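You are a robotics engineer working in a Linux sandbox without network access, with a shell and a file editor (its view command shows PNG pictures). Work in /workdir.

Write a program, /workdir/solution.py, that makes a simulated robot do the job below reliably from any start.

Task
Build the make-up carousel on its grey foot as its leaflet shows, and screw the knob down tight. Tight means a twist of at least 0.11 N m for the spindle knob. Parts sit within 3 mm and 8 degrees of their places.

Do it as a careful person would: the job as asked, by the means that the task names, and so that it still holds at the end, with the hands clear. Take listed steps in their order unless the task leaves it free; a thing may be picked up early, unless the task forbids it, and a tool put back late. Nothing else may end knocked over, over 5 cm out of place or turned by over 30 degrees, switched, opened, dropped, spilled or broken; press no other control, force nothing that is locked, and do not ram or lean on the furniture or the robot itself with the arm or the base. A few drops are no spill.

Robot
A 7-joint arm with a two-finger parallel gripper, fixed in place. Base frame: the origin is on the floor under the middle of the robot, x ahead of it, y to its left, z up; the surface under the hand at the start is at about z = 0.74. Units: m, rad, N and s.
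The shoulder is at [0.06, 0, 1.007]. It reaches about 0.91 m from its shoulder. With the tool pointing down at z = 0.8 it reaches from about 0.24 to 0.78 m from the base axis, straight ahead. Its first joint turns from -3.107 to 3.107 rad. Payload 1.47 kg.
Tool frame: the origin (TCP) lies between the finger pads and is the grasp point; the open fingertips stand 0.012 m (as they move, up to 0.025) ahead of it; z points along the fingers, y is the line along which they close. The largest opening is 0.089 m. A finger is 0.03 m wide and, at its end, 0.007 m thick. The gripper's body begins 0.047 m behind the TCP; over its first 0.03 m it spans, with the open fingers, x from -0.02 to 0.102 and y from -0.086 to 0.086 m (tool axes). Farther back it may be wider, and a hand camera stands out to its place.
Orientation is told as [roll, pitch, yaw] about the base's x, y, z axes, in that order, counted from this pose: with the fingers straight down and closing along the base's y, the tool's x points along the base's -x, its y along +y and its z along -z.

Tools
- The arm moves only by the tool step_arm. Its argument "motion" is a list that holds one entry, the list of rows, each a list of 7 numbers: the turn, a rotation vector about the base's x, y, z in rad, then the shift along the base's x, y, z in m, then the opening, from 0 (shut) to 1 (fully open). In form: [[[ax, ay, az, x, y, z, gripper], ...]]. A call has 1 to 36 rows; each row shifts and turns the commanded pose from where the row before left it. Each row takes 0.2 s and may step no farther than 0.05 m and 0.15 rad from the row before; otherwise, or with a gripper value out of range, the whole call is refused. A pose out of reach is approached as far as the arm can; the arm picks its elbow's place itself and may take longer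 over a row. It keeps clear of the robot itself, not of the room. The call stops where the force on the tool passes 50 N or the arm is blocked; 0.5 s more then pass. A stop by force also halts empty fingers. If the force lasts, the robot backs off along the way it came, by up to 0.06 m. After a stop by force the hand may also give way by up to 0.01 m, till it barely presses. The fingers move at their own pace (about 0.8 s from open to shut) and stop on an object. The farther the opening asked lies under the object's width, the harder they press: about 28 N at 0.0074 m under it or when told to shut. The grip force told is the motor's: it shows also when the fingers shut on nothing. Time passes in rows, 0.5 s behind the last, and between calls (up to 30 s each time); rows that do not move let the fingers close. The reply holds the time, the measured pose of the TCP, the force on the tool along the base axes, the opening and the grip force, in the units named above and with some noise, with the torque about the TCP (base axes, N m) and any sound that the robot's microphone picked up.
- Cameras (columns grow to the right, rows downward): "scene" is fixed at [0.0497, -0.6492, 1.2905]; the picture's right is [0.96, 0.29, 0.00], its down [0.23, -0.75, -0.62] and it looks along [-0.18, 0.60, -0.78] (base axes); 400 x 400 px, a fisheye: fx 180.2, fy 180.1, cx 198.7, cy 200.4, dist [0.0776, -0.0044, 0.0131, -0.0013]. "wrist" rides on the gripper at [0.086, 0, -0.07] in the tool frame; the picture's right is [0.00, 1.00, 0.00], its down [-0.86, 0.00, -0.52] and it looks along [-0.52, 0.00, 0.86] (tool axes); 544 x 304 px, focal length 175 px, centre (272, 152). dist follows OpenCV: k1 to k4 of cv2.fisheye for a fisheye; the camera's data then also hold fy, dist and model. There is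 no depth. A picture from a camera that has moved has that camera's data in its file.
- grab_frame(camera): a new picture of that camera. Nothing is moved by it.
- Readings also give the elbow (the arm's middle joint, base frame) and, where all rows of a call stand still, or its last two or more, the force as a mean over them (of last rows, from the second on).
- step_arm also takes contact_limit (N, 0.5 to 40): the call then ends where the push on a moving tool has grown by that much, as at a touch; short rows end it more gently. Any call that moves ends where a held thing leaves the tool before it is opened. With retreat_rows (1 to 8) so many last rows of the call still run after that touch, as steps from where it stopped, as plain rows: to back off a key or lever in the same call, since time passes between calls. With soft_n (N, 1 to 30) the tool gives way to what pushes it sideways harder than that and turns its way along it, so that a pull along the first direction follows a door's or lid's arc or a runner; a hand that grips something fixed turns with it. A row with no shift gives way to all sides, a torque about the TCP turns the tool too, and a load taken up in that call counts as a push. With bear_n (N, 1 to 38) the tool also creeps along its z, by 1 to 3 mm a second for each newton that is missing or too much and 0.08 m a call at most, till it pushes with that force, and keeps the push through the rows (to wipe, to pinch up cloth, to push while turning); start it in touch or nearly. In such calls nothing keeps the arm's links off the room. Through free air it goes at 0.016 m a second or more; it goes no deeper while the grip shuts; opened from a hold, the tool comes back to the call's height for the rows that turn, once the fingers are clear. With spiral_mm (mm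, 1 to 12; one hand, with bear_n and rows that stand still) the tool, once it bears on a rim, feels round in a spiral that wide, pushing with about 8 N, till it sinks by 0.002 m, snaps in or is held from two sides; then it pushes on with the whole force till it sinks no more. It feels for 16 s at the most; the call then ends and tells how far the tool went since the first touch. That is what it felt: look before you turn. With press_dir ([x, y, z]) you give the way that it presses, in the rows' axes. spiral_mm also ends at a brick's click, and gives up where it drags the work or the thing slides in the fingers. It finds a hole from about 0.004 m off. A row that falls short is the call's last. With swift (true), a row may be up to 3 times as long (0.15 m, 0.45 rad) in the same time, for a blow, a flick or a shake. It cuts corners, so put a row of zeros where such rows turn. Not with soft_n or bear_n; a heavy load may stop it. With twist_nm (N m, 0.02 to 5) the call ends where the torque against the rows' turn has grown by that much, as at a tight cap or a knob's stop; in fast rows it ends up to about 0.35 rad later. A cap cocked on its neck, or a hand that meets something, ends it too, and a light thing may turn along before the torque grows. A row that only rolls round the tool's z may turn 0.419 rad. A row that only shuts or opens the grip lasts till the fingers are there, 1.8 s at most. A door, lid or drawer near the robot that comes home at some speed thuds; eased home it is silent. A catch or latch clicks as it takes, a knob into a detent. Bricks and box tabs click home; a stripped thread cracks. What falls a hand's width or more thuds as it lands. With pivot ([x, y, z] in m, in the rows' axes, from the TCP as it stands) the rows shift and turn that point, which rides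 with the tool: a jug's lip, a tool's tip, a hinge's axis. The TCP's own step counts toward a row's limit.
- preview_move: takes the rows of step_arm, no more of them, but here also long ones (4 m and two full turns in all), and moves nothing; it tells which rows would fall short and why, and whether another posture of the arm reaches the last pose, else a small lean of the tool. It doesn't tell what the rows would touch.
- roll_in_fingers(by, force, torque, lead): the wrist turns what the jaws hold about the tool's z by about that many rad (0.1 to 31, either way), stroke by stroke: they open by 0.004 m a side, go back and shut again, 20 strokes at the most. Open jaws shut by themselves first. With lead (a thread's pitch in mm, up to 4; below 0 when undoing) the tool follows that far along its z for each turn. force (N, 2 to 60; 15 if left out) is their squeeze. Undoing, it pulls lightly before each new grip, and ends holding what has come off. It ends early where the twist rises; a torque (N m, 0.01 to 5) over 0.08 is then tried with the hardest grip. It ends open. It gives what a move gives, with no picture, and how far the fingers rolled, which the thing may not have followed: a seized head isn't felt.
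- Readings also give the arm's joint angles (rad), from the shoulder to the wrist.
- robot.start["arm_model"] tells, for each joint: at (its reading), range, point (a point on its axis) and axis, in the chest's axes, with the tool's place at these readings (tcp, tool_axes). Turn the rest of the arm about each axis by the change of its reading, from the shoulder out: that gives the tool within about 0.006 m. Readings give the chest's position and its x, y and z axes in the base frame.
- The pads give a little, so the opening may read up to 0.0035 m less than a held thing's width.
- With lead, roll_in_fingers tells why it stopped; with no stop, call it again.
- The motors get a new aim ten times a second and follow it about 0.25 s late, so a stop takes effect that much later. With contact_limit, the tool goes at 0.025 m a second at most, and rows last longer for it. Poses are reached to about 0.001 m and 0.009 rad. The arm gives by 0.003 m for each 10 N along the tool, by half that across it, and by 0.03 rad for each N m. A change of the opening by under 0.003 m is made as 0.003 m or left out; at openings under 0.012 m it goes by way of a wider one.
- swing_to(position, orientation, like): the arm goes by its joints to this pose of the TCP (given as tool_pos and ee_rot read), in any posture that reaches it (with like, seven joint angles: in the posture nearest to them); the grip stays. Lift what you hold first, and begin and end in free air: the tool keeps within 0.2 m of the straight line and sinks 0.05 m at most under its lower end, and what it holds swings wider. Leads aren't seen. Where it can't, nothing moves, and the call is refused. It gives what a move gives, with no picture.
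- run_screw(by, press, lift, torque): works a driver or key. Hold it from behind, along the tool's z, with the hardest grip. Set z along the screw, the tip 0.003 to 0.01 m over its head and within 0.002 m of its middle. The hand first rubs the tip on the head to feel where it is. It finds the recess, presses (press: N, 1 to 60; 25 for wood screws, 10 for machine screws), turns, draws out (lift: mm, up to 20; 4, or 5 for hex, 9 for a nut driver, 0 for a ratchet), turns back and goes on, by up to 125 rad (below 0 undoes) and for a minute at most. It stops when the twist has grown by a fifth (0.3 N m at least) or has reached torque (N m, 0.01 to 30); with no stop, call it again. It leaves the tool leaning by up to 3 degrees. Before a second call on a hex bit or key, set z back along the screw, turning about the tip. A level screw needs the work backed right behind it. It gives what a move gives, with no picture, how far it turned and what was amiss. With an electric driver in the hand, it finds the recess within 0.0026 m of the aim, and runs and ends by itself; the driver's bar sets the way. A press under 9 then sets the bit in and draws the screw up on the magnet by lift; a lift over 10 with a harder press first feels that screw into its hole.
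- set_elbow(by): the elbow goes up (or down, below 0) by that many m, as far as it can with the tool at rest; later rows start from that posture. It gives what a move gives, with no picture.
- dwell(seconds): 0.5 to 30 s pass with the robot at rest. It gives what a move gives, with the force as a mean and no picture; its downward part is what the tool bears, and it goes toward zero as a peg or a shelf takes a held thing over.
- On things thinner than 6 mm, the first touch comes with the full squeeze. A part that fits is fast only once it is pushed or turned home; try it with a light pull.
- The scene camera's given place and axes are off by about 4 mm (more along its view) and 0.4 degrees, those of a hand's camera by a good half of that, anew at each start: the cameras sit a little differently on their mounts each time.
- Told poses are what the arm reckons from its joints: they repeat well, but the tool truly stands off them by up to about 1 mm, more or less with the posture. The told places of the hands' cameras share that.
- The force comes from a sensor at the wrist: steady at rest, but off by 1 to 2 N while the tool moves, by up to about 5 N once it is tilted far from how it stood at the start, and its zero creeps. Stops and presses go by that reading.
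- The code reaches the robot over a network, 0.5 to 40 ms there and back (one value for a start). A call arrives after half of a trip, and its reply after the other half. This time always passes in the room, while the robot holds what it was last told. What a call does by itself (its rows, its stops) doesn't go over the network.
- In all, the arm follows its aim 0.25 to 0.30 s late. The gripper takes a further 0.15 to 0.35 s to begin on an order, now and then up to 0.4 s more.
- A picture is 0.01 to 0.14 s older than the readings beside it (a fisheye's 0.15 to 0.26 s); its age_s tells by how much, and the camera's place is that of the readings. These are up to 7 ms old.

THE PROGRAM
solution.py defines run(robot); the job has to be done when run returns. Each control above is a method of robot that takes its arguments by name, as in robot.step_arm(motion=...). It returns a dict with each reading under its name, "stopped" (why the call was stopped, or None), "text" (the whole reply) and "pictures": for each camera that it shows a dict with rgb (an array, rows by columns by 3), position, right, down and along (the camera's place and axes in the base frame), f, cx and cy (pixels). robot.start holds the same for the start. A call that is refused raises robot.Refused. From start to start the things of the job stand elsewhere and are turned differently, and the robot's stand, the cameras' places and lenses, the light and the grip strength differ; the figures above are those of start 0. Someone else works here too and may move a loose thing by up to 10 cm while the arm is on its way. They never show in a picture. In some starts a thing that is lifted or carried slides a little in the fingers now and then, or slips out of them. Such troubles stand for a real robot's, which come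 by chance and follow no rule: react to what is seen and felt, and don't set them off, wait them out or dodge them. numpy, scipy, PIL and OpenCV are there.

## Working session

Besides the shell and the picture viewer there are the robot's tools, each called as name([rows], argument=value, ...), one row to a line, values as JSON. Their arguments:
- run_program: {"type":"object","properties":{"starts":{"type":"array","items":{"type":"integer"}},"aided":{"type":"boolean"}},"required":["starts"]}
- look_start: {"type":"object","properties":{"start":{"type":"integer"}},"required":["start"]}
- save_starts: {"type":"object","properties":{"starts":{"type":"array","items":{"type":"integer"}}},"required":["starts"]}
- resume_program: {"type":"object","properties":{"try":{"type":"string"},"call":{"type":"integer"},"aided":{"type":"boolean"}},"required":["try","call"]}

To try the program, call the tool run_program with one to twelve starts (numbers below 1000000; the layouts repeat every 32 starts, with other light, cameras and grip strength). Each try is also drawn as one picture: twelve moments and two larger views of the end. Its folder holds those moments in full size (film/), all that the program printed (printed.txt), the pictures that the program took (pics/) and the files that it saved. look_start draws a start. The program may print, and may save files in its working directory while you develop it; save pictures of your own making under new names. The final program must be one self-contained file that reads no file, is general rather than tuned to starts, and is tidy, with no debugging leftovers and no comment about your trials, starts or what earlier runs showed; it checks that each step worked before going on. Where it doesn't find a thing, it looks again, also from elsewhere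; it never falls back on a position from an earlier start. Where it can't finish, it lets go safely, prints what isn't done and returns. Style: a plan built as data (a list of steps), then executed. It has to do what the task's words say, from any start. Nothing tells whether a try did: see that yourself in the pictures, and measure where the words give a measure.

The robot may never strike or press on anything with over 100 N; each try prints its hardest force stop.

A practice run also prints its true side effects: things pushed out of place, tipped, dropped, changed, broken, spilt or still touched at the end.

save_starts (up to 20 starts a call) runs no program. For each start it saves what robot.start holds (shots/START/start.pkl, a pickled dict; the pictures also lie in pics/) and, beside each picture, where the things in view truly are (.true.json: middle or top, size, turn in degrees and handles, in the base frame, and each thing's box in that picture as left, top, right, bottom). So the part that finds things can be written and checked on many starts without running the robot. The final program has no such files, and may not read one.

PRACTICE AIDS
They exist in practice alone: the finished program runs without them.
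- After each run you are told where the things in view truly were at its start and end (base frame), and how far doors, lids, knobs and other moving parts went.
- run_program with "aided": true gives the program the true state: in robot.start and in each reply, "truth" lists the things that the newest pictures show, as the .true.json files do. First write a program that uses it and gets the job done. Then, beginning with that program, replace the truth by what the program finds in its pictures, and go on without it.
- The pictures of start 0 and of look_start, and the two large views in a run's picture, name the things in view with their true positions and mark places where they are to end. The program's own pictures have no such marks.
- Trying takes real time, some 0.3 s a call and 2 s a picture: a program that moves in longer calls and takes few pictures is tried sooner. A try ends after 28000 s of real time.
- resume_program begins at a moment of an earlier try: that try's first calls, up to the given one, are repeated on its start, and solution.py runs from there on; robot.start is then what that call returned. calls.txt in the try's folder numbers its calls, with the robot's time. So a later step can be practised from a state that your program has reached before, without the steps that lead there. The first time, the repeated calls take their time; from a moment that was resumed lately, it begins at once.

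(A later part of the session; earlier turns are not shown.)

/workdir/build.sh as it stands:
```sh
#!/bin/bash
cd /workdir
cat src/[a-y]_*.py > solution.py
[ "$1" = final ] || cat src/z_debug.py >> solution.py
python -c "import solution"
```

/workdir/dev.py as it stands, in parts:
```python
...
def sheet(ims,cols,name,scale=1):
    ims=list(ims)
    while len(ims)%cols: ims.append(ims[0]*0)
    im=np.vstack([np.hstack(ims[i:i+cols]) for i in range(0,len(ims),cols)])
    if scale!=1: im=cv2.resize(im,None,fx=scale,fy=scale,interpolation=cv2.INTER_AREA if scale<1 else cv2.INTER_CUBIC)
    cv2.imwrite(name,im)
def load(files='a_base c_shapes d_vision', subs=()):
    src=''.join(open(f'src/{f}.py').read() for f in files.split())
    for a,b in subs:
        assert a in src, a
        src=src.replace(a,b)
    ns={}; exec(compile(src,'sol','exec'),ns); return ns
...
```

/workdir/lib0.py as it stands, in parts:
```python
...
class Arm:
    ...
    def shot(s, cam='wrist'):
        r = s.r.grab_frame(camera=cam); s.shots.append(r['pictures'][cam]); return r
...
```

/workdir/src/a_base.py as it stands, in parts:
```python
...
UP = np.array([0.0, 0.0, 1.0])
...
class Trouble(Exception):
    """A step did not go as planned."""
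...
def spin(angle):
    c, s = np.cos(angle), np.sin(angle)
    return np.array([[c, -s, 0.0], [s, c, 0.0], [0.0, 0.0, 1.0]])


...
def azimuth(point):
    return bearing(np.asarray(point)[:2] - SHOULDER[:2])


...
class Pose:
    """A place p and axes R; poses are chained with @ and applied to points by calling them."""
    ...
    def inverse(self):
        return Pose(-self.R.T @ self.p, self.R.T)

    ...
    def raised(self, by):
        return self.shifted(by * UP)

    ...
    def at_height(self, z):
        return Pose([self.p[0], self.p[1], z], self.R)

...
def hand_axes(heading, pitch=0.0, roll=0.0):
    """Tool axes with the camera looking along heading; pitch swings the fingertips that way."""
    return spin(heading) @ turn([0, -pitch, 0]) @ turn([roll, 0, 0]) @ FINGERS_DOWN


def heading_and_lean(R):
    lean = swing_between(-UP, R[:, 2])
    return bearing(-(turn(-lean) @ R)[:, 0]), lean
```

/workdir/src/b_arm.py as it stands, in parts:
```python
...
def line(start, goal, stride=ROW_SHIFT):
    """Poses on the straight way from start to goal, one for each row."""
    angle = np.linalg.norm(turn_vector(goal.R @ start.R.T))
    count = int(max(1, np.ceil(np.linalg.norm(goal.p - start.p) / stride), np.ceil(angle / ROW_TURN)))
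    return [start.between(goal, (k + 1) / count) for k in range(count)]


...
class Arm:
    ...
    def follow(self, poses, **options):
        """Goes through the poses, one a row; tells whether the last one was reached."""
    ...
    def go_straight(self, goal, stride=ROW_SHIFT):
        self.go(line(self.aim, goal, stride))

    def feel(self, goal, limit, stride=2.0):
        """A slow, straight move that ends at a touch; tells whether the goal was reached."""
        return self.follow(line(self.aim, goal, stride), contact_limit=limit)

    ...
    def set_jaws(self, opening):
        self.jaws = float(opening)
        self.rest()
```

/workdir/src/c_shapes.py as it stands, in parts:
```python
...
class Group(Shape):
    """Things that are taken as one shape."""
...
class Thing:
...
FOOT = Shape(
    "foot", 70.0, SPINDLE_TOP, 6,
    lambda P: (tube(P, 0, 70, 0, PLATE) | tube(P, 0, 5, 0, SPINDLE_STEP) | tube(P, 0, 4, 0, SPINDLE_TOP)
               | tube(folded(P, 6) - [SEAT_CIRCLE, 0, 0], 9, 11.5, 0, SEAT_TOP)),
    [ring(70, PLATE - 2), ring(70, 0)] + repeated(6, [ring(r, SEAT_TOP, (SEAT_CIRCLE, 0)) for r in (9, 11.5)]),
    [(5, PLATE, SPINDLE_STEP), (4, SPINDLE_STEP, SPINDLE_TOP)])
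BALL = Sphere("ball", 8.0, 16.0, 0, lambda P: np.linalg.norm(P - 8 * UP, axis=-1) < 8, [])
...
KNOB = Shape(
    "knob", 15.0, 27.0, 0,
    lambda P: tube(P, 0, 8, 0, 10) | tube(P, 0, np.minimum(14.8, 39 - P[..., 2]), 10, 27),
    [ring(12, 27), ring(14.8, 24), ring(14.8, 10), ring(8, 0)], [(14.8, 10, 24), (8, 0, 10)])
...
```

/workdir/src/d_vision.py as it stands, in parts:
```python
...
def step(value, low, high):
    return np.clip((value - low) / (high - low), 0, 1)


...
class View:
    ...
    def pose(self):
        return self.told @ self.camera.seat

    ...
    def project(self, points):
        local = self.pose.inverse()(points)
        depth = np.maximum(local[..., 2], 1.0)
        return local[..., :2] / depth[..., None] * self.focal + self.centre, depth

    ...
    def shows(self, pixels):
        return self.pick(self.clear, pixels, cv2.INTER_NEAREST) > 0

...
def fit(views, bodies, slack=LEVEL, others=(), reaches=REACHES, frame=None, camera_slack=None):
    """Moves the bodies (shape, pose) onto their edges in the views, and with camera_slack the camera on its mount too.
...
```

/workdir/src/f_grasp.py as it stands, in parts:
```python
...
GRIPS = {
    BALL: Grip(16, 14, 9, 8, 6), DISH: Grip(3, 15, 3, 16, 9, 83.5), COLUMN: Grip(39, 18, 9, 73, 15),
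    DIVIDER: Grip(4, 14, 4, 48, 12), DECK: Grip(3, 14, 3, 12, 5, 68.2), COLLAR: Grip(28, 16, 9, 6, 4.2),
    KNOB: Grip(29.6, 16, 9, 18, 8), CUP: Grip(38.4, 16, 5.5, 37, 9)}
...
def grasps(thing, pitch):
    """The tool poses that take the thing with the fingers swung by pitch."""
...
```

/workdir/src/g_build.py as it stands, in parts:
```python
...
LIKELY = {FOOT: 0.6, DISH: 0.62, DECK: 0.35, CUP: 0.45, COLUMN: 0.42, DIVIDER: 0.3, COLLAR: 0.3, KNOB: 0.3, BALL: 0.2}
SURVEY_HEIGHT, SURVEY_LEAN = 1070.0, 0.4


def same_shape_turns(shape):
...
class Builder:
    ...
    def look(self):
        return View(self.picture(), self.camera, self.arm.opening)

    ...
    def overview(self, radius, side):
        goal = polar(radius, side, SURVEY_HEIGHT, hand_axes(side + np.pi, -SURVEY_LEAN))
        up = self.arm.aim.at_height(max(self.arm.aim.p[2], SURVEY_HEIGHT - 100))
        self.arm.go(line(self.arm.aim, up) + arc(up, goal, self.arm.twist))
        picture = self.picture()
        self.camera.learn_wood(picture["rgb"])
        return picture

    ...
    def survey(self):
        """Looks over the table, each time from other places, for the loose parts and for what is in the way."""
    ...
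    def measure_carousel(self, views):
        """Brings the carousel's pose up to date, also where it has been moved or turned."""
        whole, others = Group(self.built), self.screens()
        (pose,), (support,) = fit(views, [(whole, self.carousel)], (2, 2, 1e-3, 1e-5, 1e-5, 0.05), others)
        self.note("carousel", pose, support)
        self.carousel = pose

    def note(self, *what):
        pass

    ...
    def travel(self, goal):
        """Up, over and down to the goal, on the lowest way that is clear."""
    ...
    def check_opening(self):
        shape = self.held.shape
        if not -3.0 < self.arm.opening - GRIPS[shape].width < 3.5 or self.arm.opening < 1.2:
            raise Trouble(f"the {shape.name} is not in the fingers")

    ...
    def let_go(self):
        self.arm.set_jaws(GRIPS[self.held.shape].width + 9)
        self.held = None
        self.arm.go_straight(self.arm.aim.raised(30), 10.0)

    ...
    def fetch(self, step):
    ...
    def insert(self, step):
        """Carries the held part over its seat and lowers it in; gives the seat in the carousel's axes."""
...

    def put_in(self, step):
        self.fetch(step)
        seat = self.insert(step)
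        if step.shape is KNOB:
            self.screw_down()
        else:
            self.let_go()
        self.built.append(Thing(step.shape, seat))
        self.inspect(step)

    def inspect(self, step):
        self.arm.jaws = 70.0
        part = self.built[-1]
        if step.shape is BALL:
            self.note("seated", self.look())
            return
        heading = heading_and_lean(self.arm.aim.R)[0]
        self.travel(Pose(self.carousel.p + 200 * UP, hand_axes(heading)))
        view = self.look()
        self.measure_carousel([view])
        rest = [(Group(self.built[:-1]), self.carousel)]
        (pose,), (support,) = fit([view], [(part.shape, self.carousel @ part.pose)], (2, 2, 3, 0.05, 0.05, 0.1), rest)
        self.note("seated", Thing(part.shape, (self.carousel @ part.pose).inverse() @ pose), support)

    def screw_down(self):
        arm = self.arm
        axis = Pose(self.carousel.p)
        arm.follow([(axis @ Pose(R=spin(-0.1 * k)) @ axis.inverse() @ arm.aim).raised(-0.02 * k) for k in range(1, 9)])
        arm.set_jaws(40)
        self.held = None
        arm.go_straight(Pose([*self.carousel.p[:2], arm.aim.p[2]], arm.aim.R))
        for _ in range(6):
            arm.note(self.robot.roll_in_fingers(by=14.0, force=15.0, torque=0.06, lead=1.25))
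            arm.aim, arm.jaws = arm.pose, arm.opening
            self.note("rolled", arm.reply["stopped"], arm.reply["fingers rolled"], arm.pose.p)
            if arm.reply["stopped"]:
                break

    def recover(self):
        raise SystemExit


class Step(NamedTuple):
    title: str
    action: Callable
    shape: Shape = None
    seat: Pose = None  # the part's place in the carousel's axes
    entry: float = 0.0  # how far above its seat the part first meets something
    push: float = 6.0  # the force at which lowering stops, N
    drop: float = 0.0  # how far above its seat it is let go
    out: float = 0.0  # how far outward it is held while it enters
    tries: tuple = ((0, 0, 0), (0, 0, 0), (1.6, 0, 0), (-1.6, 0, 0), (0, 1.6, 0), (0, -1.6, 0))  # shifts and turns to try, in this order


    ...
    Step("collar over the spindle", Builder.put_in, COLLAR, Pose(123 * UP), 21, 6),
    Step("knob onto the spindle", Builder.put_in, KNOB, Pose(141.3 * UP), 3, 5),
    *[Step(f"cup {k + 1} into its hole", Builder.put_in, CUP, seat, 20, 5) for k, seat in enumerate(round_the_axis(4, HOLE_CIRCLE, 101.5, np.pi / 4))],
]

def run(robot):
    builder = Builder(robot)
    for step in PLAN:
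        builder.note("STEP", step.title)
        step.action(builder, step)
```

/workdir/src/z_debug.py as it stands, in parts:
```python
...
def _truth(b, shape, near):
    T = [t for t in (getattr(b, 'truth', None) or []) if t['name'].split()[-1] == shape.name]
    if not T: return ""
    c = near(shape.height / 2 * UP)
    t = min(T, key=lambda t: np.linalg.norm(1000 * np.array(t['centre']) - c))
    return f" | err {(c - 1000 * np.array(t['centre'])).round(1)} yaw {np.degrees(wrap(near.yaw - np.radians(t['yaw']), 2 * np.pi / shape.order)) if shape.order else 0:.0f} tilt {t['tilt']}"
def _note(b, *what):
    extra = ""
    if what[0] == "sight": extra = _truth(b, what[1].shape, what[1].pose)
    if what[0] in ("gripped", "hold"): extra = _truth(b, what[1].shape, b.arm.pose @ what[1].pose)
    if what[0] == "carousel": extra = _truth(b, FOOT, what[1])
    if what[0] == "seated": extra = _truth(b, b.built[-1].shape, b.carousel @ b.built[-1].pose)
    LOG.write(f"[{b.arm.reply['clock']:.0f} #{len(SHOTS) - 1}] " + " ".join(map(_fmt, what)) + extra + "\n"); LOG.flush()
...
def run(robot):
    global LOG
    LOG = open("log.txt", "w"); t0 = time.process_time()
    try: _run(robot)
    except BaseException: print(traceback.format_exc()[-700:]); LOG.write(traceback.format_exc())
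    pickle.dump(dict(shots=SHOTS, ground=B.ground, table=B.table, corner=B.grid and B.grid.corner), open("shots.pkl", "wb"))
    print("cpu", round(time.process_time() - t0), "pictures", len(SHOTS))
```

View /workdir/v/a.png

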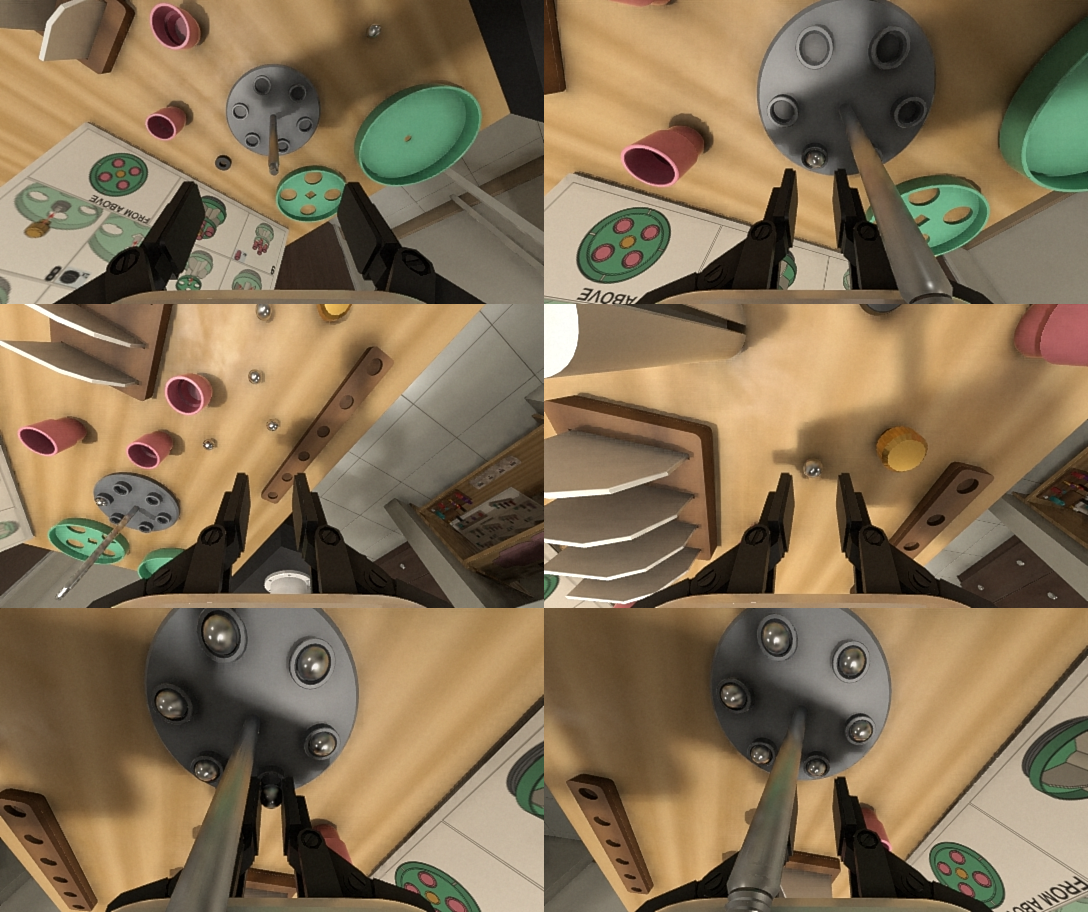

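```bash
cd /workdir && cat exp/e10.py | head -40; grep -n "" runs/018_start0/printed.txt | cut -c1-220 | tail -45
```

```text
def run(robot):
    np.set_printoptions(suppress=True, precision=2)
    x = X(robot); a = x.a; a.jaws = 43
    F = standing((450.8, -114), -3.1243); az = azimuth(F.p)
    for n in range(2):
        r = robot.roll_in_fingers(by=14, force=20, torque=0.16, lead=1.25); a.note(r); a.aim = a.pose; x.look('rolled'); x.tell('knob'); x.tell('foot')
        print({k: v for k, v in r.items() if k not in ('text', 'truth', 'pictures', 'joint angles', 'elbow', 'chest axes', 'chest position')})
        if r['stopped']: print(r['text'][-400:]); break
    x.jaws(0); print(a.reply['torque'])
    for n in range(8):
        a.follow([Pose(a.aim.p, spin(-0.01 * k) @ a.aim.R) for k in (1, 2, 3, 3, 3)]); print(n, a.reply['torque'], a.reply['ee_rot'][2], a.reply.get('stopped'))
        if abs(a.reply['torque'][2]) > 0.25: break
    x.look('tight'); x.tell('knob'); x.tell('foot')
    x.jaws(44); x.up(960)
    for n, c in enumerate([(445, -262), (421, -358), (286, -587)]):
        K = standing(c); a.jaws = 56; R = hand_axes(np.pi * 0.9)
        x.go(Pose([*K.p[:2], 960], R)); x.line(Pose([*K.p[:2], 840], R)); v = x.look('cup')
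        (K,), q = fit([v], [(CUP, search([v], CUP, K, 3))]); print('cup', K.p, q)
        x.line(Pose([*K.p[:2], 740 + 28 + 24], R), step=4, contact_limit=5); x.jaws(34); v = x.look('shut')
        (K,), q = fit([v], [(CUP, K)]); print('cup', K.p, q); G = a.pose.inverse() @ K; print(G.p)
        x.up(980); d = toward(np.pi / 4 + n * np.pi / 2 + np.pi); R = hand_axes(bearing(-d)); S = np.r_[451.5, -114, 740] + 44 * d
        def tool(z, off=0): return Pose(S + [off, 0, z] - R @ G.p, R)
        def where(): return (a.pose @ G).p - S
        x.go(tool(170)); x.line(tool(126, n)); f0 = a.force; x.look('hover')
        ok = x.line(tool(95, n), step=1.5, contact_limit=5); print('   at', where(), a.force - f0); x.jaws(48); x.up(980); x.look('low'); x.tell('cup')
7:opening: 0.0429
8:finger_force: 0.0
9:joint angles: [-0.058, -0.122, -0.218, 2.353, -0.042, 0.925, -1.105]
10:elbow: [0.075, -0.0119, 1.304]
11:chest position: [-0.0, 0.0001, 1.007]
12:chest axes: [[1.0, 0.0, 0.0], [0.0, 1.0, 0.0], [0.0, 0.0, 1.0]]
13:fingers rolled: 1.501
14:strokes: 3
15:stopped: the twist at the wrist rose to the torque asked for
16:  jaws 0 -> 29.0 28.0
17:[0.02, 0.03, 0.0]
18:0 [-0.01, 0.03, 0.17] -2.304 None
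19:1 [0.01, -0.01, 0.16] -2.334 None
20:2 [0.02, 0.0, 0.16] -2.362 None
21:3 [-0.01, 0.0, 0.17] -2.391 None
22:4 [0.0, -0.2, 0.2] -2.422 None
23:5 [-0.03, 0.0, 0.19] -2.452 None
24:6 [0.05, -0.04, 0.55] -2.47 None
25:  truth [([0.451, -0.113, 0.888], -93.0, 0)]
26:  truth [([0.451, -0.113, 0.812], 175.0, 0)]
27:  jaws 44 -> 43.6 0.0
28:cup [ 444.86 -262.51  740.  ] [0.72]
29:  jaws 34 -> 37.3 18.2
30:cup [ 444.86 -261.92  740.  ] [0.61]
31:[-0.31 -0.19 51.7 ]
32:  stop: stopped in row 18: the force on the tool changed b [ 419.7 -144.9  895. ] [0.1 0.  0.2]
33:   at [ -0.26   0.37 103.3 ] [-0.1 -0.3 -0.1]
34:  jaws 48 -> 48.5 0.2
35:  truth [([0.451, -0.113, 0.865], -1.0, 0), ([0.419, -0.144, 0.864], 81.0, 0), ([0.286, -0.587, 0.762], 48.0, 0), ([0.554, -0.221, 0.762], 180.0, 0), ([0.421, -0.358, 0.762], -134.0, 0)]
36:cup [ 420.84 -358.    740.  ] [0.7]
37:  jaws 34 -> 38.0 18.8
38:cup [ 420.72 -357.54  740.  ] [0.63]
39:[-0.76 -0.08 52.6 ]
40:  stop: stopped in row 19: the force on the tool changed b [ 485.9 -145.2  895.7] [0.6 0.1 1.3]
41:   at [  2.88   0.43 103.1 ] [0.6 0.1 0.9]
42:  jaws 48 -> 47.9 0.1
43:  truth [([0.454, -0.118, 0.869], 4.0, 17), ([0.424, -0.15, 0.868], 83.0, 17), ([0.286, -0.587, 0.762], 48.0, 0), ([0.554, -0.221, 0.762], 180.0, 0), ([0.485, -0.145, 0.867], -160.0, 0)]
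44:cup [ 285.21 -586.83  740.  ] [0.74]
45:  jaws 34 -> 37.6 18.3
46:cup [ 285.31 -587.37  740.  ] [0.53]
47:[ 1.15  0.08 52.5 ]
48:  stop: stopped in row 15: the force on the tool changed b [482.5 -83.6 900.7] [0.5 0.6 0.5]
49:   at [  0.47   0.12 108.19] [0.3 0.4 0. ]
50:  jaws 48 -> 47.9 0.1
51:  truth [([0.45, -0.114, 0.865], -2.0, 0), ([0.419, -0.144, 0.864], 80.0, 0), ([0.483, -0.084, 0.864], 114.0, 0), ([0.554, -0.221, 0.762], 180.0, 0), ([0.478, -0.143, 0.875], -166.0, 16)]
```

```bash
cd /workdir && head -6 runs/018_start0/printed.txt | cut -c1-700; python3 - <<'E'
import re
s=open('src/g_build.py').read()
old=s[s.index("    def put_in(self, step):"):s.index("class Step(NamedTuple):")]
new='''    def put_in(self, step):
        if not self.held:
            self.fetch(step)
        seat = self.insert(step)
        if step.shape is KNOB:
            self.start_thread()
        self.let_go()
        self.built.append(Thing(step.shape, seat))
        self.inspect(step)

    def inspect(self, step):
        part = self.built[-1]
        if step.shape is BALL:
            self.note("seated", self.look())
            return
        self.arm.jaws = 70.0
        heading = heading_and_lean(self.arm.aim.R)[0]
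        self.travel(Pose(self.carousel.p + 200 * UP, hand_axes(heading)))
        view = self.look()
        self.measure_carousel([view])
        rest = [(Group(self.built[:-1]), self.carousel)]
        (pose,), (support,) = fit([view], [(part.shape, self.carousel @ part.pose)], (2, 2, 3, 0.05, 0.05, 0.1), rest)
        self.note("seated", Thing(part.shape, (self.carousel @ part.pose).inverse() @ pose), support)

    # -------- the knob

    def turned_about_spindle(self, angle):
        axis = Pose(self.carousel.p)
        return (axis @ Pose(R=spin(-angle)) @ axis.inverse() @ self.arm.aim).raised(-angle * THREAD_PITCH / (2 * np.pi))

    def start_thread(self):
        self.arm.follow([self.turned_about_spindle(0.1 * k) for k in range(1, 9)], twist_nm=0.08)

    def screw_down(self, step):
        """Runs the knob down its thread, then tightens it while bearing on it, so that the foot does not turn along."""
        arm, knob, grip = self.arm, self.built[-1], GRIPS[KNOB]
        arm.jaws = grip.width + 12
        hold = next(grasps(Thing(KNOB, self.carousel @ knob.pose), 0.0)).p
        tool = Pose(hold, hand_axes(azimuth(hold) + np.pi))
        self.travel(tool.raised(25))
        arm.go_straight(tool.raised(25))
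        if not arm.feel(tool, 5.0):
            raise Trouble("something is in the way of the fingers at the knob")
        for _ in range(6):
            arm.note(self.robot.roll_in_fingers(by=12.0, force=15.0, torque=0.06, lead=THREAD_PITCH))
            arm.aim, arm.jaws = arm.pose, arm.opening
            self.note("rolled", arm.reply["stopped"], arm.reply["fingers rolled"], arm.pose.p, arm.twist)
            knob.pose = knob.pose.at_height(max(step.seat.p[2], knob.pose.p[2] - arm.reply["fingers rolled"] * THREAD_PITCH / (2 * np.pi)))
            if arm.reply["stopped"]:
                break
        arm.go_straight(Pose(arm.aim.p, tool.R))
        slack = arm.reply["torque"][2]
        arm.set_jaws(grip.width - grip.squeeze)
        self.note("gripped knob", arm.opening, arm.force, arm.reply["torque"])
        for _ in range(10):
            arm.follow([self.turned_about_spindle(0.012 * k) for k in range(1, 16)], bear_n=14.0, twist_nm=0.2)
            arm.aim = arm.pose
            self.note("turned", arm.reply["stopped"], arm.twist, arm.force, arm.reply["torque"], arm.pose.p)
            self.note("foot", self.look())
            if arm.reply["torque"][2] - slack > 0.15:
                break
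        else:
            raise Trouble("the knob does not get tight")
        arm.set_jaws(grip.width + 12)
        arm.go_straight(arm.aim.raised(30), 10.0)
        knob.pose = step.seat
        self.inspect(step)

    # -------- when a step fails

    def recover(self):
        arm = self.arm
        arm.aim = arm.pose
        if self.held:
            try:
                self.check_opening()
                return
            except Trouble:
                self.note("LOST", self.held, self.look())
                self.held = None
                raise SystemExit
        arm.follow(line(arm.aim, arm.aim.raised(40), 8.0))
        self.survey()

    def carry_out(self, step):
        for _ in range(3):
            try:
                step.action(self, step)
                return True
            except (Trouble, self.robot.Refused) as trouble:
                self.note("TROUBLE", trouble)
                self.recover()
        return False


'''
s=s.replace(old,new)
s=s.replace('''    Step("knob onto the spindle", Builder.put_in, KNOB, Pose(141.3 * UP), 3, 5),
''','''    Step("knob onto the spindle", Builder.put_in, KNOB, Pose(141.3 * UP), 3, 5),
    Step("screw the knob down tight", Builder.screw_down, KNOB, Pose(134 * UP)),
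''')
s=s.replace('''        step.action(builder, step)
''','''        if not builder.carry_out(step):
            print("not done:", step.title)
            break
    builder.overview(330, azimuth(builder.carousel.p))
''')
s=s.replace("SURVEY_HEIGHT, SURVEY_LEAN = 1070.0, 0.4\n","SURVEY_HEIGHT, SURVEY_LEAN = 1070.0, 0.4\nTHREAD_PITCH = 1.25\n")
open('src/g_build.py','w').write(s)
d=open('src/z_debug.py').read()
d=d.replace('''    if what[0] == "carousel": extra''','''    if what[0] == "foot": extra = _truth(b, FOOT, b.carousel) + _truth(b, KNOB, b.carousel @ b.built[-1].pose)
    if what[0] == "carousel": extra''')
d=d.replace('''    except BaseException: print(traceback.format_exc()[-700:]); LOG.write(traceback.format_exc())''','''    except BaseException: print(traceback.format_exc()[-100:]); LOG.write(traceback.format_exc())''')
open('src/z_debug.py','w').write(d)
E
./build.sh
```

```text
  truth [([0.451, -0.113, 0.888], -84.0, 0)]
  truth [([0.451, -0.113, 0.812], 175.0, 0)]
{'stopped': 'the twist at the wrist rose to the torque asked for', 'clock': 615.6, 'tool_pos': [0.4508, -0.1136, 0.9067], 'ee_rot': [-0.01, -0.014, -2.284], 'wrist_force': [0.2, -0.1, 0.4], 'mean force': [0.21, -0.06, 0.41], 'torque': [0.02, 0.02, 0.0], 'opening': 0.0429, 'finger_force': 0.0, 'fingers rolled': 1.501, 'strokes': 3}
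, -0.1, 0.4]
mean force: [0.21, -0.06, 0.41]
torque: [0.02, 0.02, 0.0]
```

run_program(starts=[1,2,3,4,5,6], aided=true)

```text
start 1: the program ran to its end; ended at 353 s after 202 calls; force stops 0; side effects: none; picture: runs/020_start1/film.png
truly, at the start (base frame, m): carousel foot middle [0.476, -0.125, 0.812], turned 177.0 degrees; turntable dish middle [0.329, 0.084, 0.752], turned -96.0 degrees; grooved column middle [0.332, -0.39, 0.785], turned 163.0 degrees; dish divider middle [0.515, -0.285, 0.775], turned -180.0 degrees; dish divider middle [0.515, -0.325, 0.775], turned -180.0 degrees; dish divider middle [0.515, -0.365, 0.775], turned -180.0 degrees; dish divider middle [0.515, -0.405, 0.775], turned -180.0 degrees; cup deck middle [0.538, 0.072, 0.748], turned -89.0 degrees; brush cup middle [0.325, -0.071, 0.762], turned 3.0 degrees; brush cup middle [0.342, -0.301, 0.762], turned -125.0 degrees; brush cup middle [0.42, -0.324, 0.762], turned 84.0 degrees; brush cup middle [0.285, -0.575, 0.762], turned 122.0 degrees; bearing ball middle [0.212, -0.342, 0.748], turned -31.0 degrees; bearing ball middle [0.313, -0.117, 0.748], turned 133.0 degrees; bearing ball middle [0.362, -0.134, 0.748], turned -63.0 degrees; bearing ball middle [0.423, -0.227, 0.748], turned -90.0 degrees
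truly, at the end (base frame, m): carousel foot middle [0.476, -0.125, 0.812], turned 177.0 degrees; turntable dish middle [0.329, 0.084, 0.752], turned -96.0 degrees; grooved column middle [0.332, -0.39, 0.785], turned 163.0 degrees; dish divider middle [0.515, -0.285, 0.775], turned -180.0 degrees; dish divider middle [0.515, -0.325, 0.775], turned -180.0 degrees; dish divider middle [0.515, -0.365, 0.775], turned -180.0 degrees; dish divider middle [0.515, -0.405, 0.775], turned -180.0 degrees; cup deck middle [0.538, 0.072, 0.748], turned -89.0 degrees; brush cup middle [0.325, -0.071, 0.762], turned 3.0 degrees; brush cup middle [0.342, -0.301, 0.762], turned -125.0 degrees; brush cup middle [0.42, -0.324, 0.762], turned 84.0 degrees; brush cup middle [0.285, -0.575, 0.762], turned 122.0 degrees; bearing ball middle [0.212, -0.342, 0.748], turned -31.0 degrees; bearing ball middle [0.45, -0.165, 0.76], turned -85.0 degrees; bearing ball middle [0.429, -0.122, 0.76], turned -57.0 degrees; bearing ball middle [0.455, -0.082, 0.76], turned -104.0 degrees
not done: ball 6 into its seat
cpu 50 pictures 76

start 2: the program ran to its end; ended at 357 s after 211 calls; force stops 0; side effects: none; picture: runs/020_start2/film.png
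truly, at the start (base frame, m): carousel foot middle [0.521, 0.416, 0.812], turned -86.0 degrees; turntable dish middle [0.414, 0.611, 0.752], turned -93.0 degrees; grooved column middle [0.47, 0.104, 0.785], turned -179.0 degrees; dish divider middle [0.615, 0.295, 0.775], turned 174.0 degrees; dish divider middle [0.611, 0.255, 0.775], turned 174.0 degrees; dish divider middle [0.606, 0.215, 0.775], turned 174.0 degrees; dish divider middle [0.602, 0.175, 0.775], turned 174.0 degrees; cup deck middle [0.641, 0.607, 0.748], turned -178.0 degrees; brush cup middle [0.535, 0.038, 0.762], turned -159.0 degrees; brush cup middle [0.721, 0.085, 0.762], turned -66.0 degrees; brush cup middle [0.45, 0.291, 0.762], turned -66.0 degrees; brush cup middle [0.423, 0.174, 0.762], turned -159.0 degrees; bearing ball middle [0.524, 0.145, 0.748], turned -48.0 degrees; bearing ball middle [0.506, 0.253, 0.748], turned -23.0 degrees; bearing ball middle [0.411, 0.227, 0.748], turned -41.0 degrees; bearing ball middle [0.35, 0.043, 0.748], turned 90.0 degrees
truly, at the end (base frame, m): carousel foot middle [0.521, 0.416, 0.812], turned -86.0 degrees; turntable dish middle [0.414, 0.611, 0.752], turned -93.0 degrees; grooved column middle [0.47, 0.104, 0.785], turned -179.0 degrees; dish divider middle [0.615, 0.295, 0.775], turned 174.0 degrees; dish divider middle [0.611, 0.255, 0.775], turned 174.0 degrees; dish divider middle [0.606, 0.215, 0.775], turned 174.0 degrees; dish divider middle [0.602, 0.175, 0.775], turned 174.0 degrees; cup deck middle [0.641, 0.607, 0.748], turned -178.0 degrees; brush cup middle [0.535, 0.038, 0.762], turned -159.0 degrees; brush cup middle [0.721, 0.085, 0.762], turned -66.0 degrees; brush cup middle [0.498, 0.312, 0.762], turned -66.0 degrees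; brush cup middle [0.423, 0.174, 0.762], turned -159.0 degrees; bearing ball middle [0.482, 0.389, 0.76], turned 7.0 degrees; bearing ball middle [0.524, 0.369, 0.76], turned -42.0 degrees; bearing ball middle [0.478, 0.437, 0.76], turned 37.0 degrees; bearing ball middle [0.487, 0.206, 0.748], turned -92.0 degrees
not done: ball 6 into its seat
cpu 49 pictures 78

start 3: the program ran to its end; ended at 13 s after 6 calls; force stops 0; side effects: none; picture: runs/020_start3/film.png
truly, at the start (base frame, m): carousel foot middle [0.166, 0.51, 0.812], turned 162.0 degrees; turntable dish middle [-0.05, 0.376, 0.752], turned -10.0 degrees; grooved column middle [0.138, 0.366, 0.785], turned -105.0 degrees; dish divider middle [0.351, 0.583, 0.775], turned -103.0 degrees; dish divider middle [0.39, 0.575, 0.775], turned -103.0 degrees; dish divider middle [0.429, 0.566, 0.775], turned -103.0 degrees; dish divider middle [0.468, 0.557, 0.775], turned -103.0 degrees; cup deck middle [-0.038, 0.568, 0.748], turned 2.0 degrees; brush cup middle [0.107, 0.292, 0.762], turned -110.0 degrees; brush cup middle [0.619, 0.402, 0.762], turned -56.0 degrees; brush cup middle [0.271, 0.373, 0.762], turned -145.0 degrees; brush cup middle [0.577, 0.478, 0.762], turned 114.0 degrees; bearing ball middle [0.456, 0.365, 0.748], turned 161.0 degrees; bearing ball middle [0.294, 0.494, 0.748], turned -37.0 degrees; bearing ball middle [0.487, 0.416, 0.748], turned -83.0 degrees; bearing ball middle [0.301, 0.448, 0.748], turned 1.0 degrees
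truly, at the end (base frame, m): carousel foot middle [0.166, 0.51, 0.812], turned 162.0 degrees; turntable dish middle [-0.05, 0.376, 0.752], turned -10.0 degrees; grooved column middle [0.138, 0.366, 0.785], turned -105.0 degrees; dish divider middle [0.351, 0.583, 0.775], turned -103.0 degrees; dish divider middle [0.39, 0.575, 0.775], turned -103.0 degrees; dish divider middle [0.429, 0.566, 0.775], turned -103.0 degrees; dish divider middle [0.468, 0.557, 0.775], turned -103.0 degrees; cup deck middle [-0.038, 0.568, 0.748], turned 2.0 degrees; brush cup middle [0.107, 0.292, 0.762], turned -110.0 degrees; brush cup middle [0.619, 0.402, 0.762], turned -56.0 degrees; brush cup middle [0.271, 0.373, 0.762], turned -145.0 degrees; brush cup middle [0.577, 0.478, 0.762], turned 114.0 degrees; bearing ball middle [0.456, 0.365, 0.748], turned 161.0 degrees; bearing ball middle [0.294, 0.494, 0.748], turned -37.0 degrees; bearing ball middle [0.487, 0.416, 0.748], turned -83.0 degrees; bearing ball middle [0.301, 0.448, 0.748], turned 1.0 degrees
ble(self.reply["stopped"] or "a pose was out of reach")
<run_path>.Trouble: a pose was out of reach

cpu 0 pictures 2

start 4: the program ran to its end; ended at 362 s after 211 calls; force stops 0; side effects: none; picture: runs/020_start4/film.png
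truly, at the start (base frame, m): carousel foot middle [0.376, -0.174, 0.812], turned -84.0 degrees; turntable dish middle [0.31, 0.05, 0.752], turned 18.0 degrees; grooved column middle [0.388, -0.436, 0.785], turned -118.0 degrees; dish divider middle [0.545, -0.303, 0.775], turned 180.0 degrees; dish divider middle [0.545, -0.343, 0.775], turned 180.0 degrees; dish divider middle [0.544, -0.383, 0.775], turned 180.0 degrees; dish divider middle [0.544, -0.423, 0.775], turned 180.0 degrees; cup deck middle [0.521, 0.042, 0.748], turned 99.0 degrees; brush cup middle [0.565, -0.196, 0.762], turned 5.0 degrees; brush cup middle [0.31, -0.629, 0.762], turned 35.0 degrees; brush cup middle [0.32, -0.43, 0.762], turned 14.0 degrees; brush cup middle [0.454, -0.537, 0.762], turned 111.0 degrees; spindle collar middle [0.325, -0.521, 0.745], turned -122.0 degrees; spindle knob middle [0.336, -0.311, 0.753], turned -44.0 degrees; ball block middle [0.26, -0.37, 0.746], turned -90.0 degrees
truly, at the end (base frame, m): carousel foot middle [0.376, -0.174, 0.812], turned -84.0 degrees; turntable dish middle [0.31, 0.05, 0.752], turned 18.0 degrees; grooved column middle [0.388, -0.436, 0.785], turned -118.0 degrees; dish divider middle [0.545, -0.303, 0.775], turned 180.0 degrees; dish divider middle [0.545, -0.343, 0.775], turned 180.0 degrees; dish divider middle [0.544, -0.383, 0.775], turned 180.0 degrees; dish divider middle [0.544, -0.423, 0.775], turned 180.0 degrees; cup deck middle [0.521, 0.042, 0.748], turned 99.0 degrees; brush cup middle [0.565, -0.196, 0.762], turned 5.0 degrees; brush cup middle [0.31, -0.629, 0.762], turned 35.0 degrees; brush cup middle [0.32, -0.43, 0.762], turned 14.0 degrees; brush cup middle [0.512, -0.579, 0.762], turned 111.0 degrees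; bearing ball middle [0.414, -0.145, 0.76], turned -40.0 degrees; bearing ball middle [0.371, -0.126, 0.76], turned -108.0 degrees; bearing ball middle [0.332, -0.155, 0.76], turned -57.0 degrees; bearing ball middle [0.381, -0.221, 0.76], turned -106.0 degrees
not done: ball 6 into its seat
cpu 50 pictures 81

start 5: the program ran to its end; ended at 427 s after 247 calls; force stops 0; side effects: none; picture: runs/020_start5/film.png
truly, at the start (base frame, m): carousel foot middle [0.43, -0.174, 0.812], turned -80.0 degrees; turntable dish middle [0.309, 0.073, 0.752], turned 72.0 degrees; grooved column middle [0.306, -0.104, 0.785], turned -167.0 degrees; dish divider middle [0.483, -0.34, 0.775], turned 178.0 degrees; dish divider middle [0.482, -0.38, 0.775], turned 178.0 degrees; dish divider middle [0.481, -0.42, 0.775], turned 178.0 degrees; dish divider middle [0.48, -0.46, 0.775], turned 178.0 degrees; cup deck middle [0.506, 0.05, 0.748], turned -92.0 degrees; brush cup middle [0.554, -0.215, 0.762], turned 134.0 degrees; brush cup middle [0.386, -0.387, 0.762], turned -145.0 degrees; brush cup middle [0.525, -0.573, 0.762], turned 5.0 degrees; brush cup middle [0.389, -0.456, 0.762], turned -141.0 degrees; bearing ball middle [0.319, -0.222, 0.748], turned 65.0 degrees; bearing ball middle [0.322, -0.36, 0.748], turned -50.0 degrees; bearing ball middle [0.319, -0.399, 0.748], turned 49.0 degrees; bearing ball middle [0.447, -0.293, 0.748], turned -71.0 degrees
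truly, at the end (base frame, m): carousel foot middle [0.43, -0.174, 0.812], turned -80.0 degrees; turntable dish middle [0.309, 0.073, 0.752], turned 72.0 degrees; grooved column middle [0.306, -0.104, 0.785], turned -167.0 degrees; dish divider middle [0.483, -0.34, 0.775], turned 178.0 degrees; dish divider middle [0.482, -0.38, 0.775], turned 178.0 degrees; dish divider middle [0.481, -0.42, 0.775], turned 178.0 degrees; dish divider middle [0.48, -0.46, 0.775], turned 178.0 degrees; cup deck middle [0.506, 0.05, 0.748], turned -92.0 degrees; brush cup middle [0.671, 0.056, 0.762], turned -106.0 degrees; brush cup middle [0.386, -0.387, 0.762], turned -145.0 degrees; brush cup middle [0.525, -0.573, 0.762], turned 5.0 degrees; brush cup middle [0.389, -0.456, 0.762], turned -141.0 degrees; bearing ball middle [0.466, -0.144, 0.76], turned -6.0 degrees; bearing ball middle [0.393, -0.205, 0.76], turned 89.0 degrees; bearing ball middle [0.438, -0.221, 0.76], turned 160.0 degrees; bearing ball middle [0.474, -0.192, 0.76], turned 57.0 degrees
truly, parts that move: light switch rocker turns from -7 (shut) to 7 (open) degrees: 7 at the start, 7 to 7 on the way, 7 at the end
not done: dish over the spindle
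cpu 48 pictures 89

start 6: the program ran to its end; ended at 663 s after 416 calls; force stops 0; side effects: none; picture: runs/020_start6/film.png
truly, at the start (base frame, m): carousel foot middle [0.448, 0.311, 0.812], turned -34.0 degrees; turntable dish middle [0.205, 0.387, 0.752], turned -51.0 degrees; grooved column middle [0.3, 0.288, 0.785], turned 43.0 degrees; dish divider middle [0.628, 0.253, 0.775], turned -114.0 degrees; dish divider middle [0.664, 0.236, 0.775], turned -114.0 degrees; dish divider middle [0.701, 0.22, 0.775], turned -114.0 degrees; dish divider middle [0.737, 0.204, 0.775], turned -114.0 degrees; cup deck middle [0.374, 0.512, 0.748], turned 128.0 degrees; brush cup middle [0.553, 0.072, 0.762], turned 6.0 degrees; brush cup middle [0.586, -0.03, 0.762], turned -54.0 degrees; brush cup middle [0.574, 0.154, 0.762], turned -40.0 degrees; brush cup middle [0.62, 0.107, 0.762], turned 43.0 degrees; bearing ball middle [0.55, 0.259, 0.748], turned -145.0 degrees; bearing ball middle [0.652, -0.036, 0.748], turned 19.0 degrees; bearing ball middle [0.617, 0.01, 0.748], turned 173.0 degrees; bearing ball middle [0.387, 0.22, 0.748], turned 43.0 degrees
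truly, at the end (base frame, m): carousel foot middle [0.447, 0.31, 0.812], turned -34.0 degrees; turntable dish middle [0.447, 0.311, 0.78], turned -74.0 degrees; grooved column middle [0.447, 0.31, 0.817], turned 31.0 degrees; dish divider middle [0.628, 0.253, 0.775], turned -115.0 degrees; dish divider middle [0.493, 0.335, 0.808], turned 77.0 degrees; dish divider middle [0.425, 0.349, 0.802], turned 118.0 degrees; dish divider middle [0.737, 0.203, 0.775], turned -115.0 degrees; cup deck middle [0.374, 0.512, 0.748], turned 128.0 degrees; brush cup middle [0.553, 0.072, 0.762], turned 6.0 degrees; brush cup middle [0.586, -0.03, 0.762], turned -54.0 degrees; brush cup middle [0.574, 0.154, 0.762], turned -40.0 degrees; brush cup middle [0.62, 0.107, 0.762], turned 43.0 degrees; spindle collar middle [0.743, 0.072, 0.745], turned 104.0 degrees; spindle knob middle [0.3, 0.203, 0.753], turned 59.0 degrees
ble(self.reply["stopped"] or "a pose was out of reach")
<run_path>.Trouble: a pose was out of reach

cpu 40 pictures 110
```

```bash
cd /workdir; cat > summ.py <<'E'
import sys,glob,re
for f in sorted(glob.glob(f'runs/{sys.argv[1]}*/log.txt'),key=lambda f:int(f.split('start')[1].split('/')[0])):
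    L=open(f).read().splitlines(); print('==',f); step=''
    for l in L:
        if ' STEP ' in l: step=l.split('STEP')[1]
        if 'TROUBLE' in l or 'LOST' in l or l.startswith(('<run','Type','Value','Index','Attr','Key','Name')): print('  ',step,'|',l[:170])
    print('   last:',step)
E
python3 summ.py 020; tail -12 runs/020_start3/log.txt; grep -A60 "STEP divider 1" runs/020_start6/log.txt | cut -c1-170
```

```text
== runs/020_start1/log.txt
    ball 6 into its seat | [219 #40] TROUBLE no ball is to be seen
    ball 6 into its seat | [268 #52] TROUBLE the hand cannot get at the ball
    ball 6 into its seat | [298 #63] TROUBLE the hand cannot get at the ball
   last:  ball 6 into its seat
== runs/020_start2/log.txt
    ball 6 into its seat | [233 #43] TROUBLE the hand cannot get at the ball
    ball 6 into its seat | [264 #54] TROUBLE the hand cannot get at the ball
    ball 6 into its seat | [303 #65] TROUBLE the hand cannot get at the ball
   last:  ball 6 into its seat
== runs/020_start3/log.txt
    find the foot and the parts | [10 #1] TROUBLE a pose was out of reach
   last:  find the foot and the parts
== runs/020_start4/log.txt
    ball 6 into its seat | [219 #42] TROUBLE the ball is not where it was
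    ball 6 into its seat | [268 #55] TROUBLE the hand cannot get at the ball
    ball 6 into its seat | [317 #68] TROUBLE the hand cannot get at the ball
   last:  ball 6 into its seat
== runs/020_start5/log.txt
    dish over the spindle | [295 #50] TROUBLE the dish is not where it was
    dish over the spindle | [339 #63] TROUBLE the dish is not where it was
    dish over the spindle | [384 #76] TROUBLE the dish is not where it was
   last:  dish over the spindle
== runs/020_start6/log.txt
    divider 1 into its groove | [416 #62] TROUBLE the hand cannot get at the divider
    divider 3 into its groove | [585 #86] TROUBLE the hand cannot get at the divider
    divider 3 into its groove | [632 #99] TROUBLE the hand cannot get at the divider
    divider 3 into its groove | <run_path>.Trouble: the hand cannot get at the divider
    divider 3 into its groove | <run_path>.Trouble: a pose was out of reach
   last:  divider 3 into its groove
[0 #0] STEP find the foot and the parts
[10 #1] TROUBLE a pose was out of reach
[406 #60] STEP divider 1 into its groove
[413 #61] sight divider [665.53 236.99 745.  ] r[0.0, 0.0, -1.999] 0.61 | err [ 1.5  1.  -0. ] yaw -1 tilt 0
[416 #62] sight divider [748.65 219.07 745.  ] r[-0.0, -0.0, 1.085] 0.40 | err [11.6 15.1  0. ] yaw 176 tilt 0
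[416 #62] TROUBLE the hand cannot get at the divider
[467 #74] sight divider [670.9  247.93 745.  ] r[-0.0, -0.0, 1.111] 0.40 | err [ 6.9 11.9  0. ] yaw 178 tilt 0
[469 #75] sight divider [671.15 250.34 745.  ] r[-0.0, 0.0, 1.126] 0.32 | err [ 7.2 14.3  0. ] yaw 179 tilt 0
[476 #76] gripped divider [ 0.86 -0.43 61.02] r[3.137, -0.001, -0.0] 0.27 | err [ 6.8 15.5  0.1] yaw -180 tilt 0
[481 #77] hold divider [ 0.69 -0.26 61.69] r[3.138, 0.003, -0.002] 0.47 | err [14.6  7.  -0.4] yaw 180 tilt 0
[481 #77] carousel [447.26 311.67 740.  ] r[0.0, 0.0, 0.447] 0.55 | err [-0.7  0.7 -0. ] yaw -0 tilt 0
[485 #78] hold divider [ 0.46  0.09 60.92] r[3.132, -0.007, 0.003] 0.12 | err [15.8  7.2 -5.5] yaw 180 tilt 12
[489 #78]   level 78.40 True 79.38 [-0.65 -0.54 -5.23]
[492 #78]   level 63.40 True 61.98 [-1.38 -0.55 -7.12]
[495 #78]   level 26 False 34.88 [ -9.1   -4.86 -15.09]
[498 #78]   level 26 True 28.18 [ -6.59  -3.72 -13.14]
[500 #78]   level 24 True 27.98 [ -2.91  -1.53 -12.1 ]
[502 #78]   level -1.00 False 24.68 [ -8.83  -4.81 -15.17]
[506 #78]   level -1.00 False 14.08 [ -5.14  -2.57 -15.11]
[509 #78]   level -1.00 True 2.68 [ -1.07  -0.5  -11.71]
[509 #78] lowered 2.68
[514 #79] hold divider [ 1.11  0.3  60.68] r[3.124, -0.002, -0.001] 0.39 | err [  3.3   1.8 -27.2] yaw 179 tilt 77
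[517 #79]   level 78.40 True 78.18 [-0.13  0.06  0.02]
[520 #79]   level 63.40 True 62.48 [-0.11  0.07  0.07]
[524 #79]   level 26 False 39.08 [-0.21  0.14  0.05]
[526 #79]   level 26 True 27.18 [-0.08  0.17  0.06]
[528 #79]   level 24 True 25.28 [-0.14  0.07  0.03]
[532 #79]   level -1.00 True 1.48 [2.59 1.17 2.18]
[532 #79] lowered 1.48
[538 #80] carousel [446.23 311.14 740.  ] r[0.0, 0.0, 0.479] 0.55 | err [-0.8  1.1 -0. ] yaw 1 tilt 0
[538 #80] seated divider [-0.2  -0.14  1.1 ] r[-0.005, -0.005, -0.007] 0.85 | err [-6.2 -2.8 -6. ] yaw -83 tilt 90
[538 #80] STEP divider 2 into its groove
[542 #81] sight divider [700.56 217.34 745.  ] r[0.0, -0.0, -2.002] 0.70 | err [-0.4 -2.7  0. ] yaw 0 tilt 0
[544 #82] sight divider [698.52 216.29 745.  ] r[-0.0, 0.0, -2.01] 0.55 | err [-2.5 -3.7  0. ] yaw -0 tilt 0
[551 #83] gripped divider [-8.85 -0.31 62.12] r[0.004, 2.933, -0.001] 0.79 | err [-1.6 -2.8  0.5] yaw -0 tilt 0
[559 #84] hold divider [-8.18 -0.16 62.15] r[0.007, 2.939, -0.008] 0.79 | err [-1.6  2.5 -0.2] yaw 0 tilt 0
[559 #84] carousel [445.7  310.91 740.  ] r[0.0, 0.0, 0.486] 0.54 | err [-1.3  0.9 -0. ] yaw 2 tilt 0
[563 #85] hold divider [-7.88 -0.21 62.55] r[0.002, 2.945, -0.006] 0.75 | err [-0.6  2.7 -0. ] yaw -0 tilt 0
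[566 #85]   level 78.40 True 79.09 [0.7  0.53 0.01]
[570 #85]   level 63.40 True 63.89 [ 0.25  0.16 -0.23]
[573 #85]   level 26 True 27.29 [0.31 0.32 0.18]
[575 #85]   level 24 True 25.19 [0.07 1.79 0.22]
[579 #85]   level -1.00 True 1.09 [0.02 3.34 0.8 ]
[579 #85] lowered 1.09
[585 #86] carousel [446.38 310.58 740.  ] r[0.0, 0.0, 0.509] 0.50 | err [-0.6  0.6 -0. ] yaw 3 tilt 0
[585 #86] seated divider [0.12 1.41 0.43] r[0.019, 0.002, -0.029] 0.76 | err [-0.9  1.5 -0. ] yaw 1 tilt 0
[585 #86] STEP divider 3 into its groove
[585 #86] TROUBLE the hand cannot get at the divider
[630 #98] sight divider [628.36 251.44 745.  ] r[0.0, -0.0, -2.015] 0.65 | err [ 0.4 -1.6 -0. ] yaw -0 tilt 0
[632 #99] sight divider [745.82 214.18 745.  ] r[-0.0, -0.0, 1.26] 0.23 | err [ 8.8 11.2 -0. ] yaw -173 tilt 0
[632 #99] TROUBLE the hand cannot get at the divider
Traceback (most recent call last):
  File "solution.py", line 1236, in carry_out
    step.action(self, step)
    ~~~~~~~~~~~^^^^^^^^^^^^
  File "solution.py", line 1151, in put_in
    self.fetch(step)
    ~~~~~~~~~~^^^^^^
  File "solution.py", line 1101, in fetch
    self.take(thing, lambda: self.best_grasp([thing], self.seats(step), pitches)[2])
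    ~~~~~~~~~^^^^^^^^^^^^^^^^^^^^^^^^^^^^^^^^^^^^^^^^^^^^^^^^^^^^^^^^^^^^^^^^^^^^^^^
  File "solution.py", line 996, in take
    raise Trouble(f"the hand cannot get at the {thing.shape.name}")
```

```bash
cd /workdir && cat >> dev.py <<'E'

def shots(run):
    return pickle.load(open(glob.glob(f'runs/{run}/shots.pkl')[0],'rb'))
def restore(ns,shot,first):
    """camera and view for a saved shot"""
    r=first['reply']; R=ns['Rotation'].from_euler('xyz',r['ee_rot']).as_matrix()@ns['FINGERS_DOWN']
    cam=ns['Camera'](first['pic'],ns['Pose'](1000*np.array(r['tool_pos']),R))
    st=shot['state']
    if st: cam.seat=ns['Pose'](*st['seat']); cam.wood=st['wood']
    return cam
def view_at(ns,S,k,cam=None):
    return ns['View'](S[k]['pic'],cam or restore(ns,S[k],S[0]),1000*S[k]['reply']['opening'])
def true_things(shot,name=None):
    return [(t['name'].split()[-1],1000*np.array(t['centre']),t) for t in shot['truth'] or [] if name is None or t['name'].split()[-1]==name]
E
cat > t8.py <<'E'
from dev import *
np.set_printoptions(suppress=True,precision=0,linewidth=200)
ns=load('a_base c_shapes d_vision e_scene')
ims=[]
for s in (1,2,4):
    S=shots(f'020_start{s}')['shots']
    k=next(k for k in range(len(S)) if S[k]['state'] and S[k]['state']['loose'] and k>13)
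    T={tuple(c) for x in S[:k] for n,c,t in true_things(x,'ball')}
    F=[p for n,(p,R) in S[k]['state']['loose'] if n=='ball']
    print(s,'missed',[t for t in T if min(np.hypot(*(f-t)[:2]) for f in F)>10],'false',[f for f in F if min(np.hypot(*(f-t)[:2]) for t in T)>10])
    for t in T:
        if min(np.hypot(*(f-t)[:2]) for f in F)>10:
            V=[view_at(ns,S,j,restore(ns,S[k],S[0])) for j in range(2,k)]
            V=sorted([v for v in V if v.shows(v.project(np.array([t]))[0])[0]],key=lambda v:np.linalg.norm(v.pose.p-t))[:6]
            for v in V:
                u=v.project(np.array([t]))[0][0]; ims.append(cv2.resize(cv2.getRectSubPix(np.ascontiguousarray(v.rgb[...,::-1]),(50,50),tuple(map(float,u))),(200,200),interpolation=cv2.INTER_CUBIC))
            while len(ims)%6: ims.append(ims[0]*0)
    print('  last false',[ (p) for n,(p,R) in S[-1]['state']['loose'] if n=='ball'])
sheet(ims,6,'v/a.png')
E
python3 t8.py; tail -8 runs/020_start3/calls.txt; cat shots/3/pics/000_wrist.json | head -30; python3 -c "
import pickle;s=pickle.load(open('/workdir/shots/3/start.pkl','rb'));print(s['tool_pos'],s['ee_rot'],s['joint angles'])"
```

```text
1 missed [(np.float64(212.0), np.float64(-342.0), np.float64(748.0))] false []
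  last false [array([ 209., -343.,  740.])]
2 missed [(np.float64(487.0), np.float64(206.0), np.float64(748.0))] false [array([ 904., -126.,  740.])]
  last false [array([ 898., -143.,  740.])]
4 missed [] false []
  last false [array([ 398., -384.,  740.])]
1 0.0 s grab_frame
2 5.8 s step_arm
3 5.8 s grab_frame
4 10.2 s step_arm
5 11.8 s step_arm
6 12.7 s step_arm
{"position": [0.3141, 0.1649, 1.1334], "right": [0.0, 1.0, 0.0023], "down": [0.8549, -0.0013, 0.5187], "along": [0.5187, 0.0019, -0.8549], "f": 174.6, "cx": 272.0, "cy": 152.0, "age_s": 0.046}[0.4, 0.1644, 1.0633] [0.002, -0.002, 0.0] [1.286, -0.463, -0.665, 2.101, -0.283, 1.419, -2.424]
```

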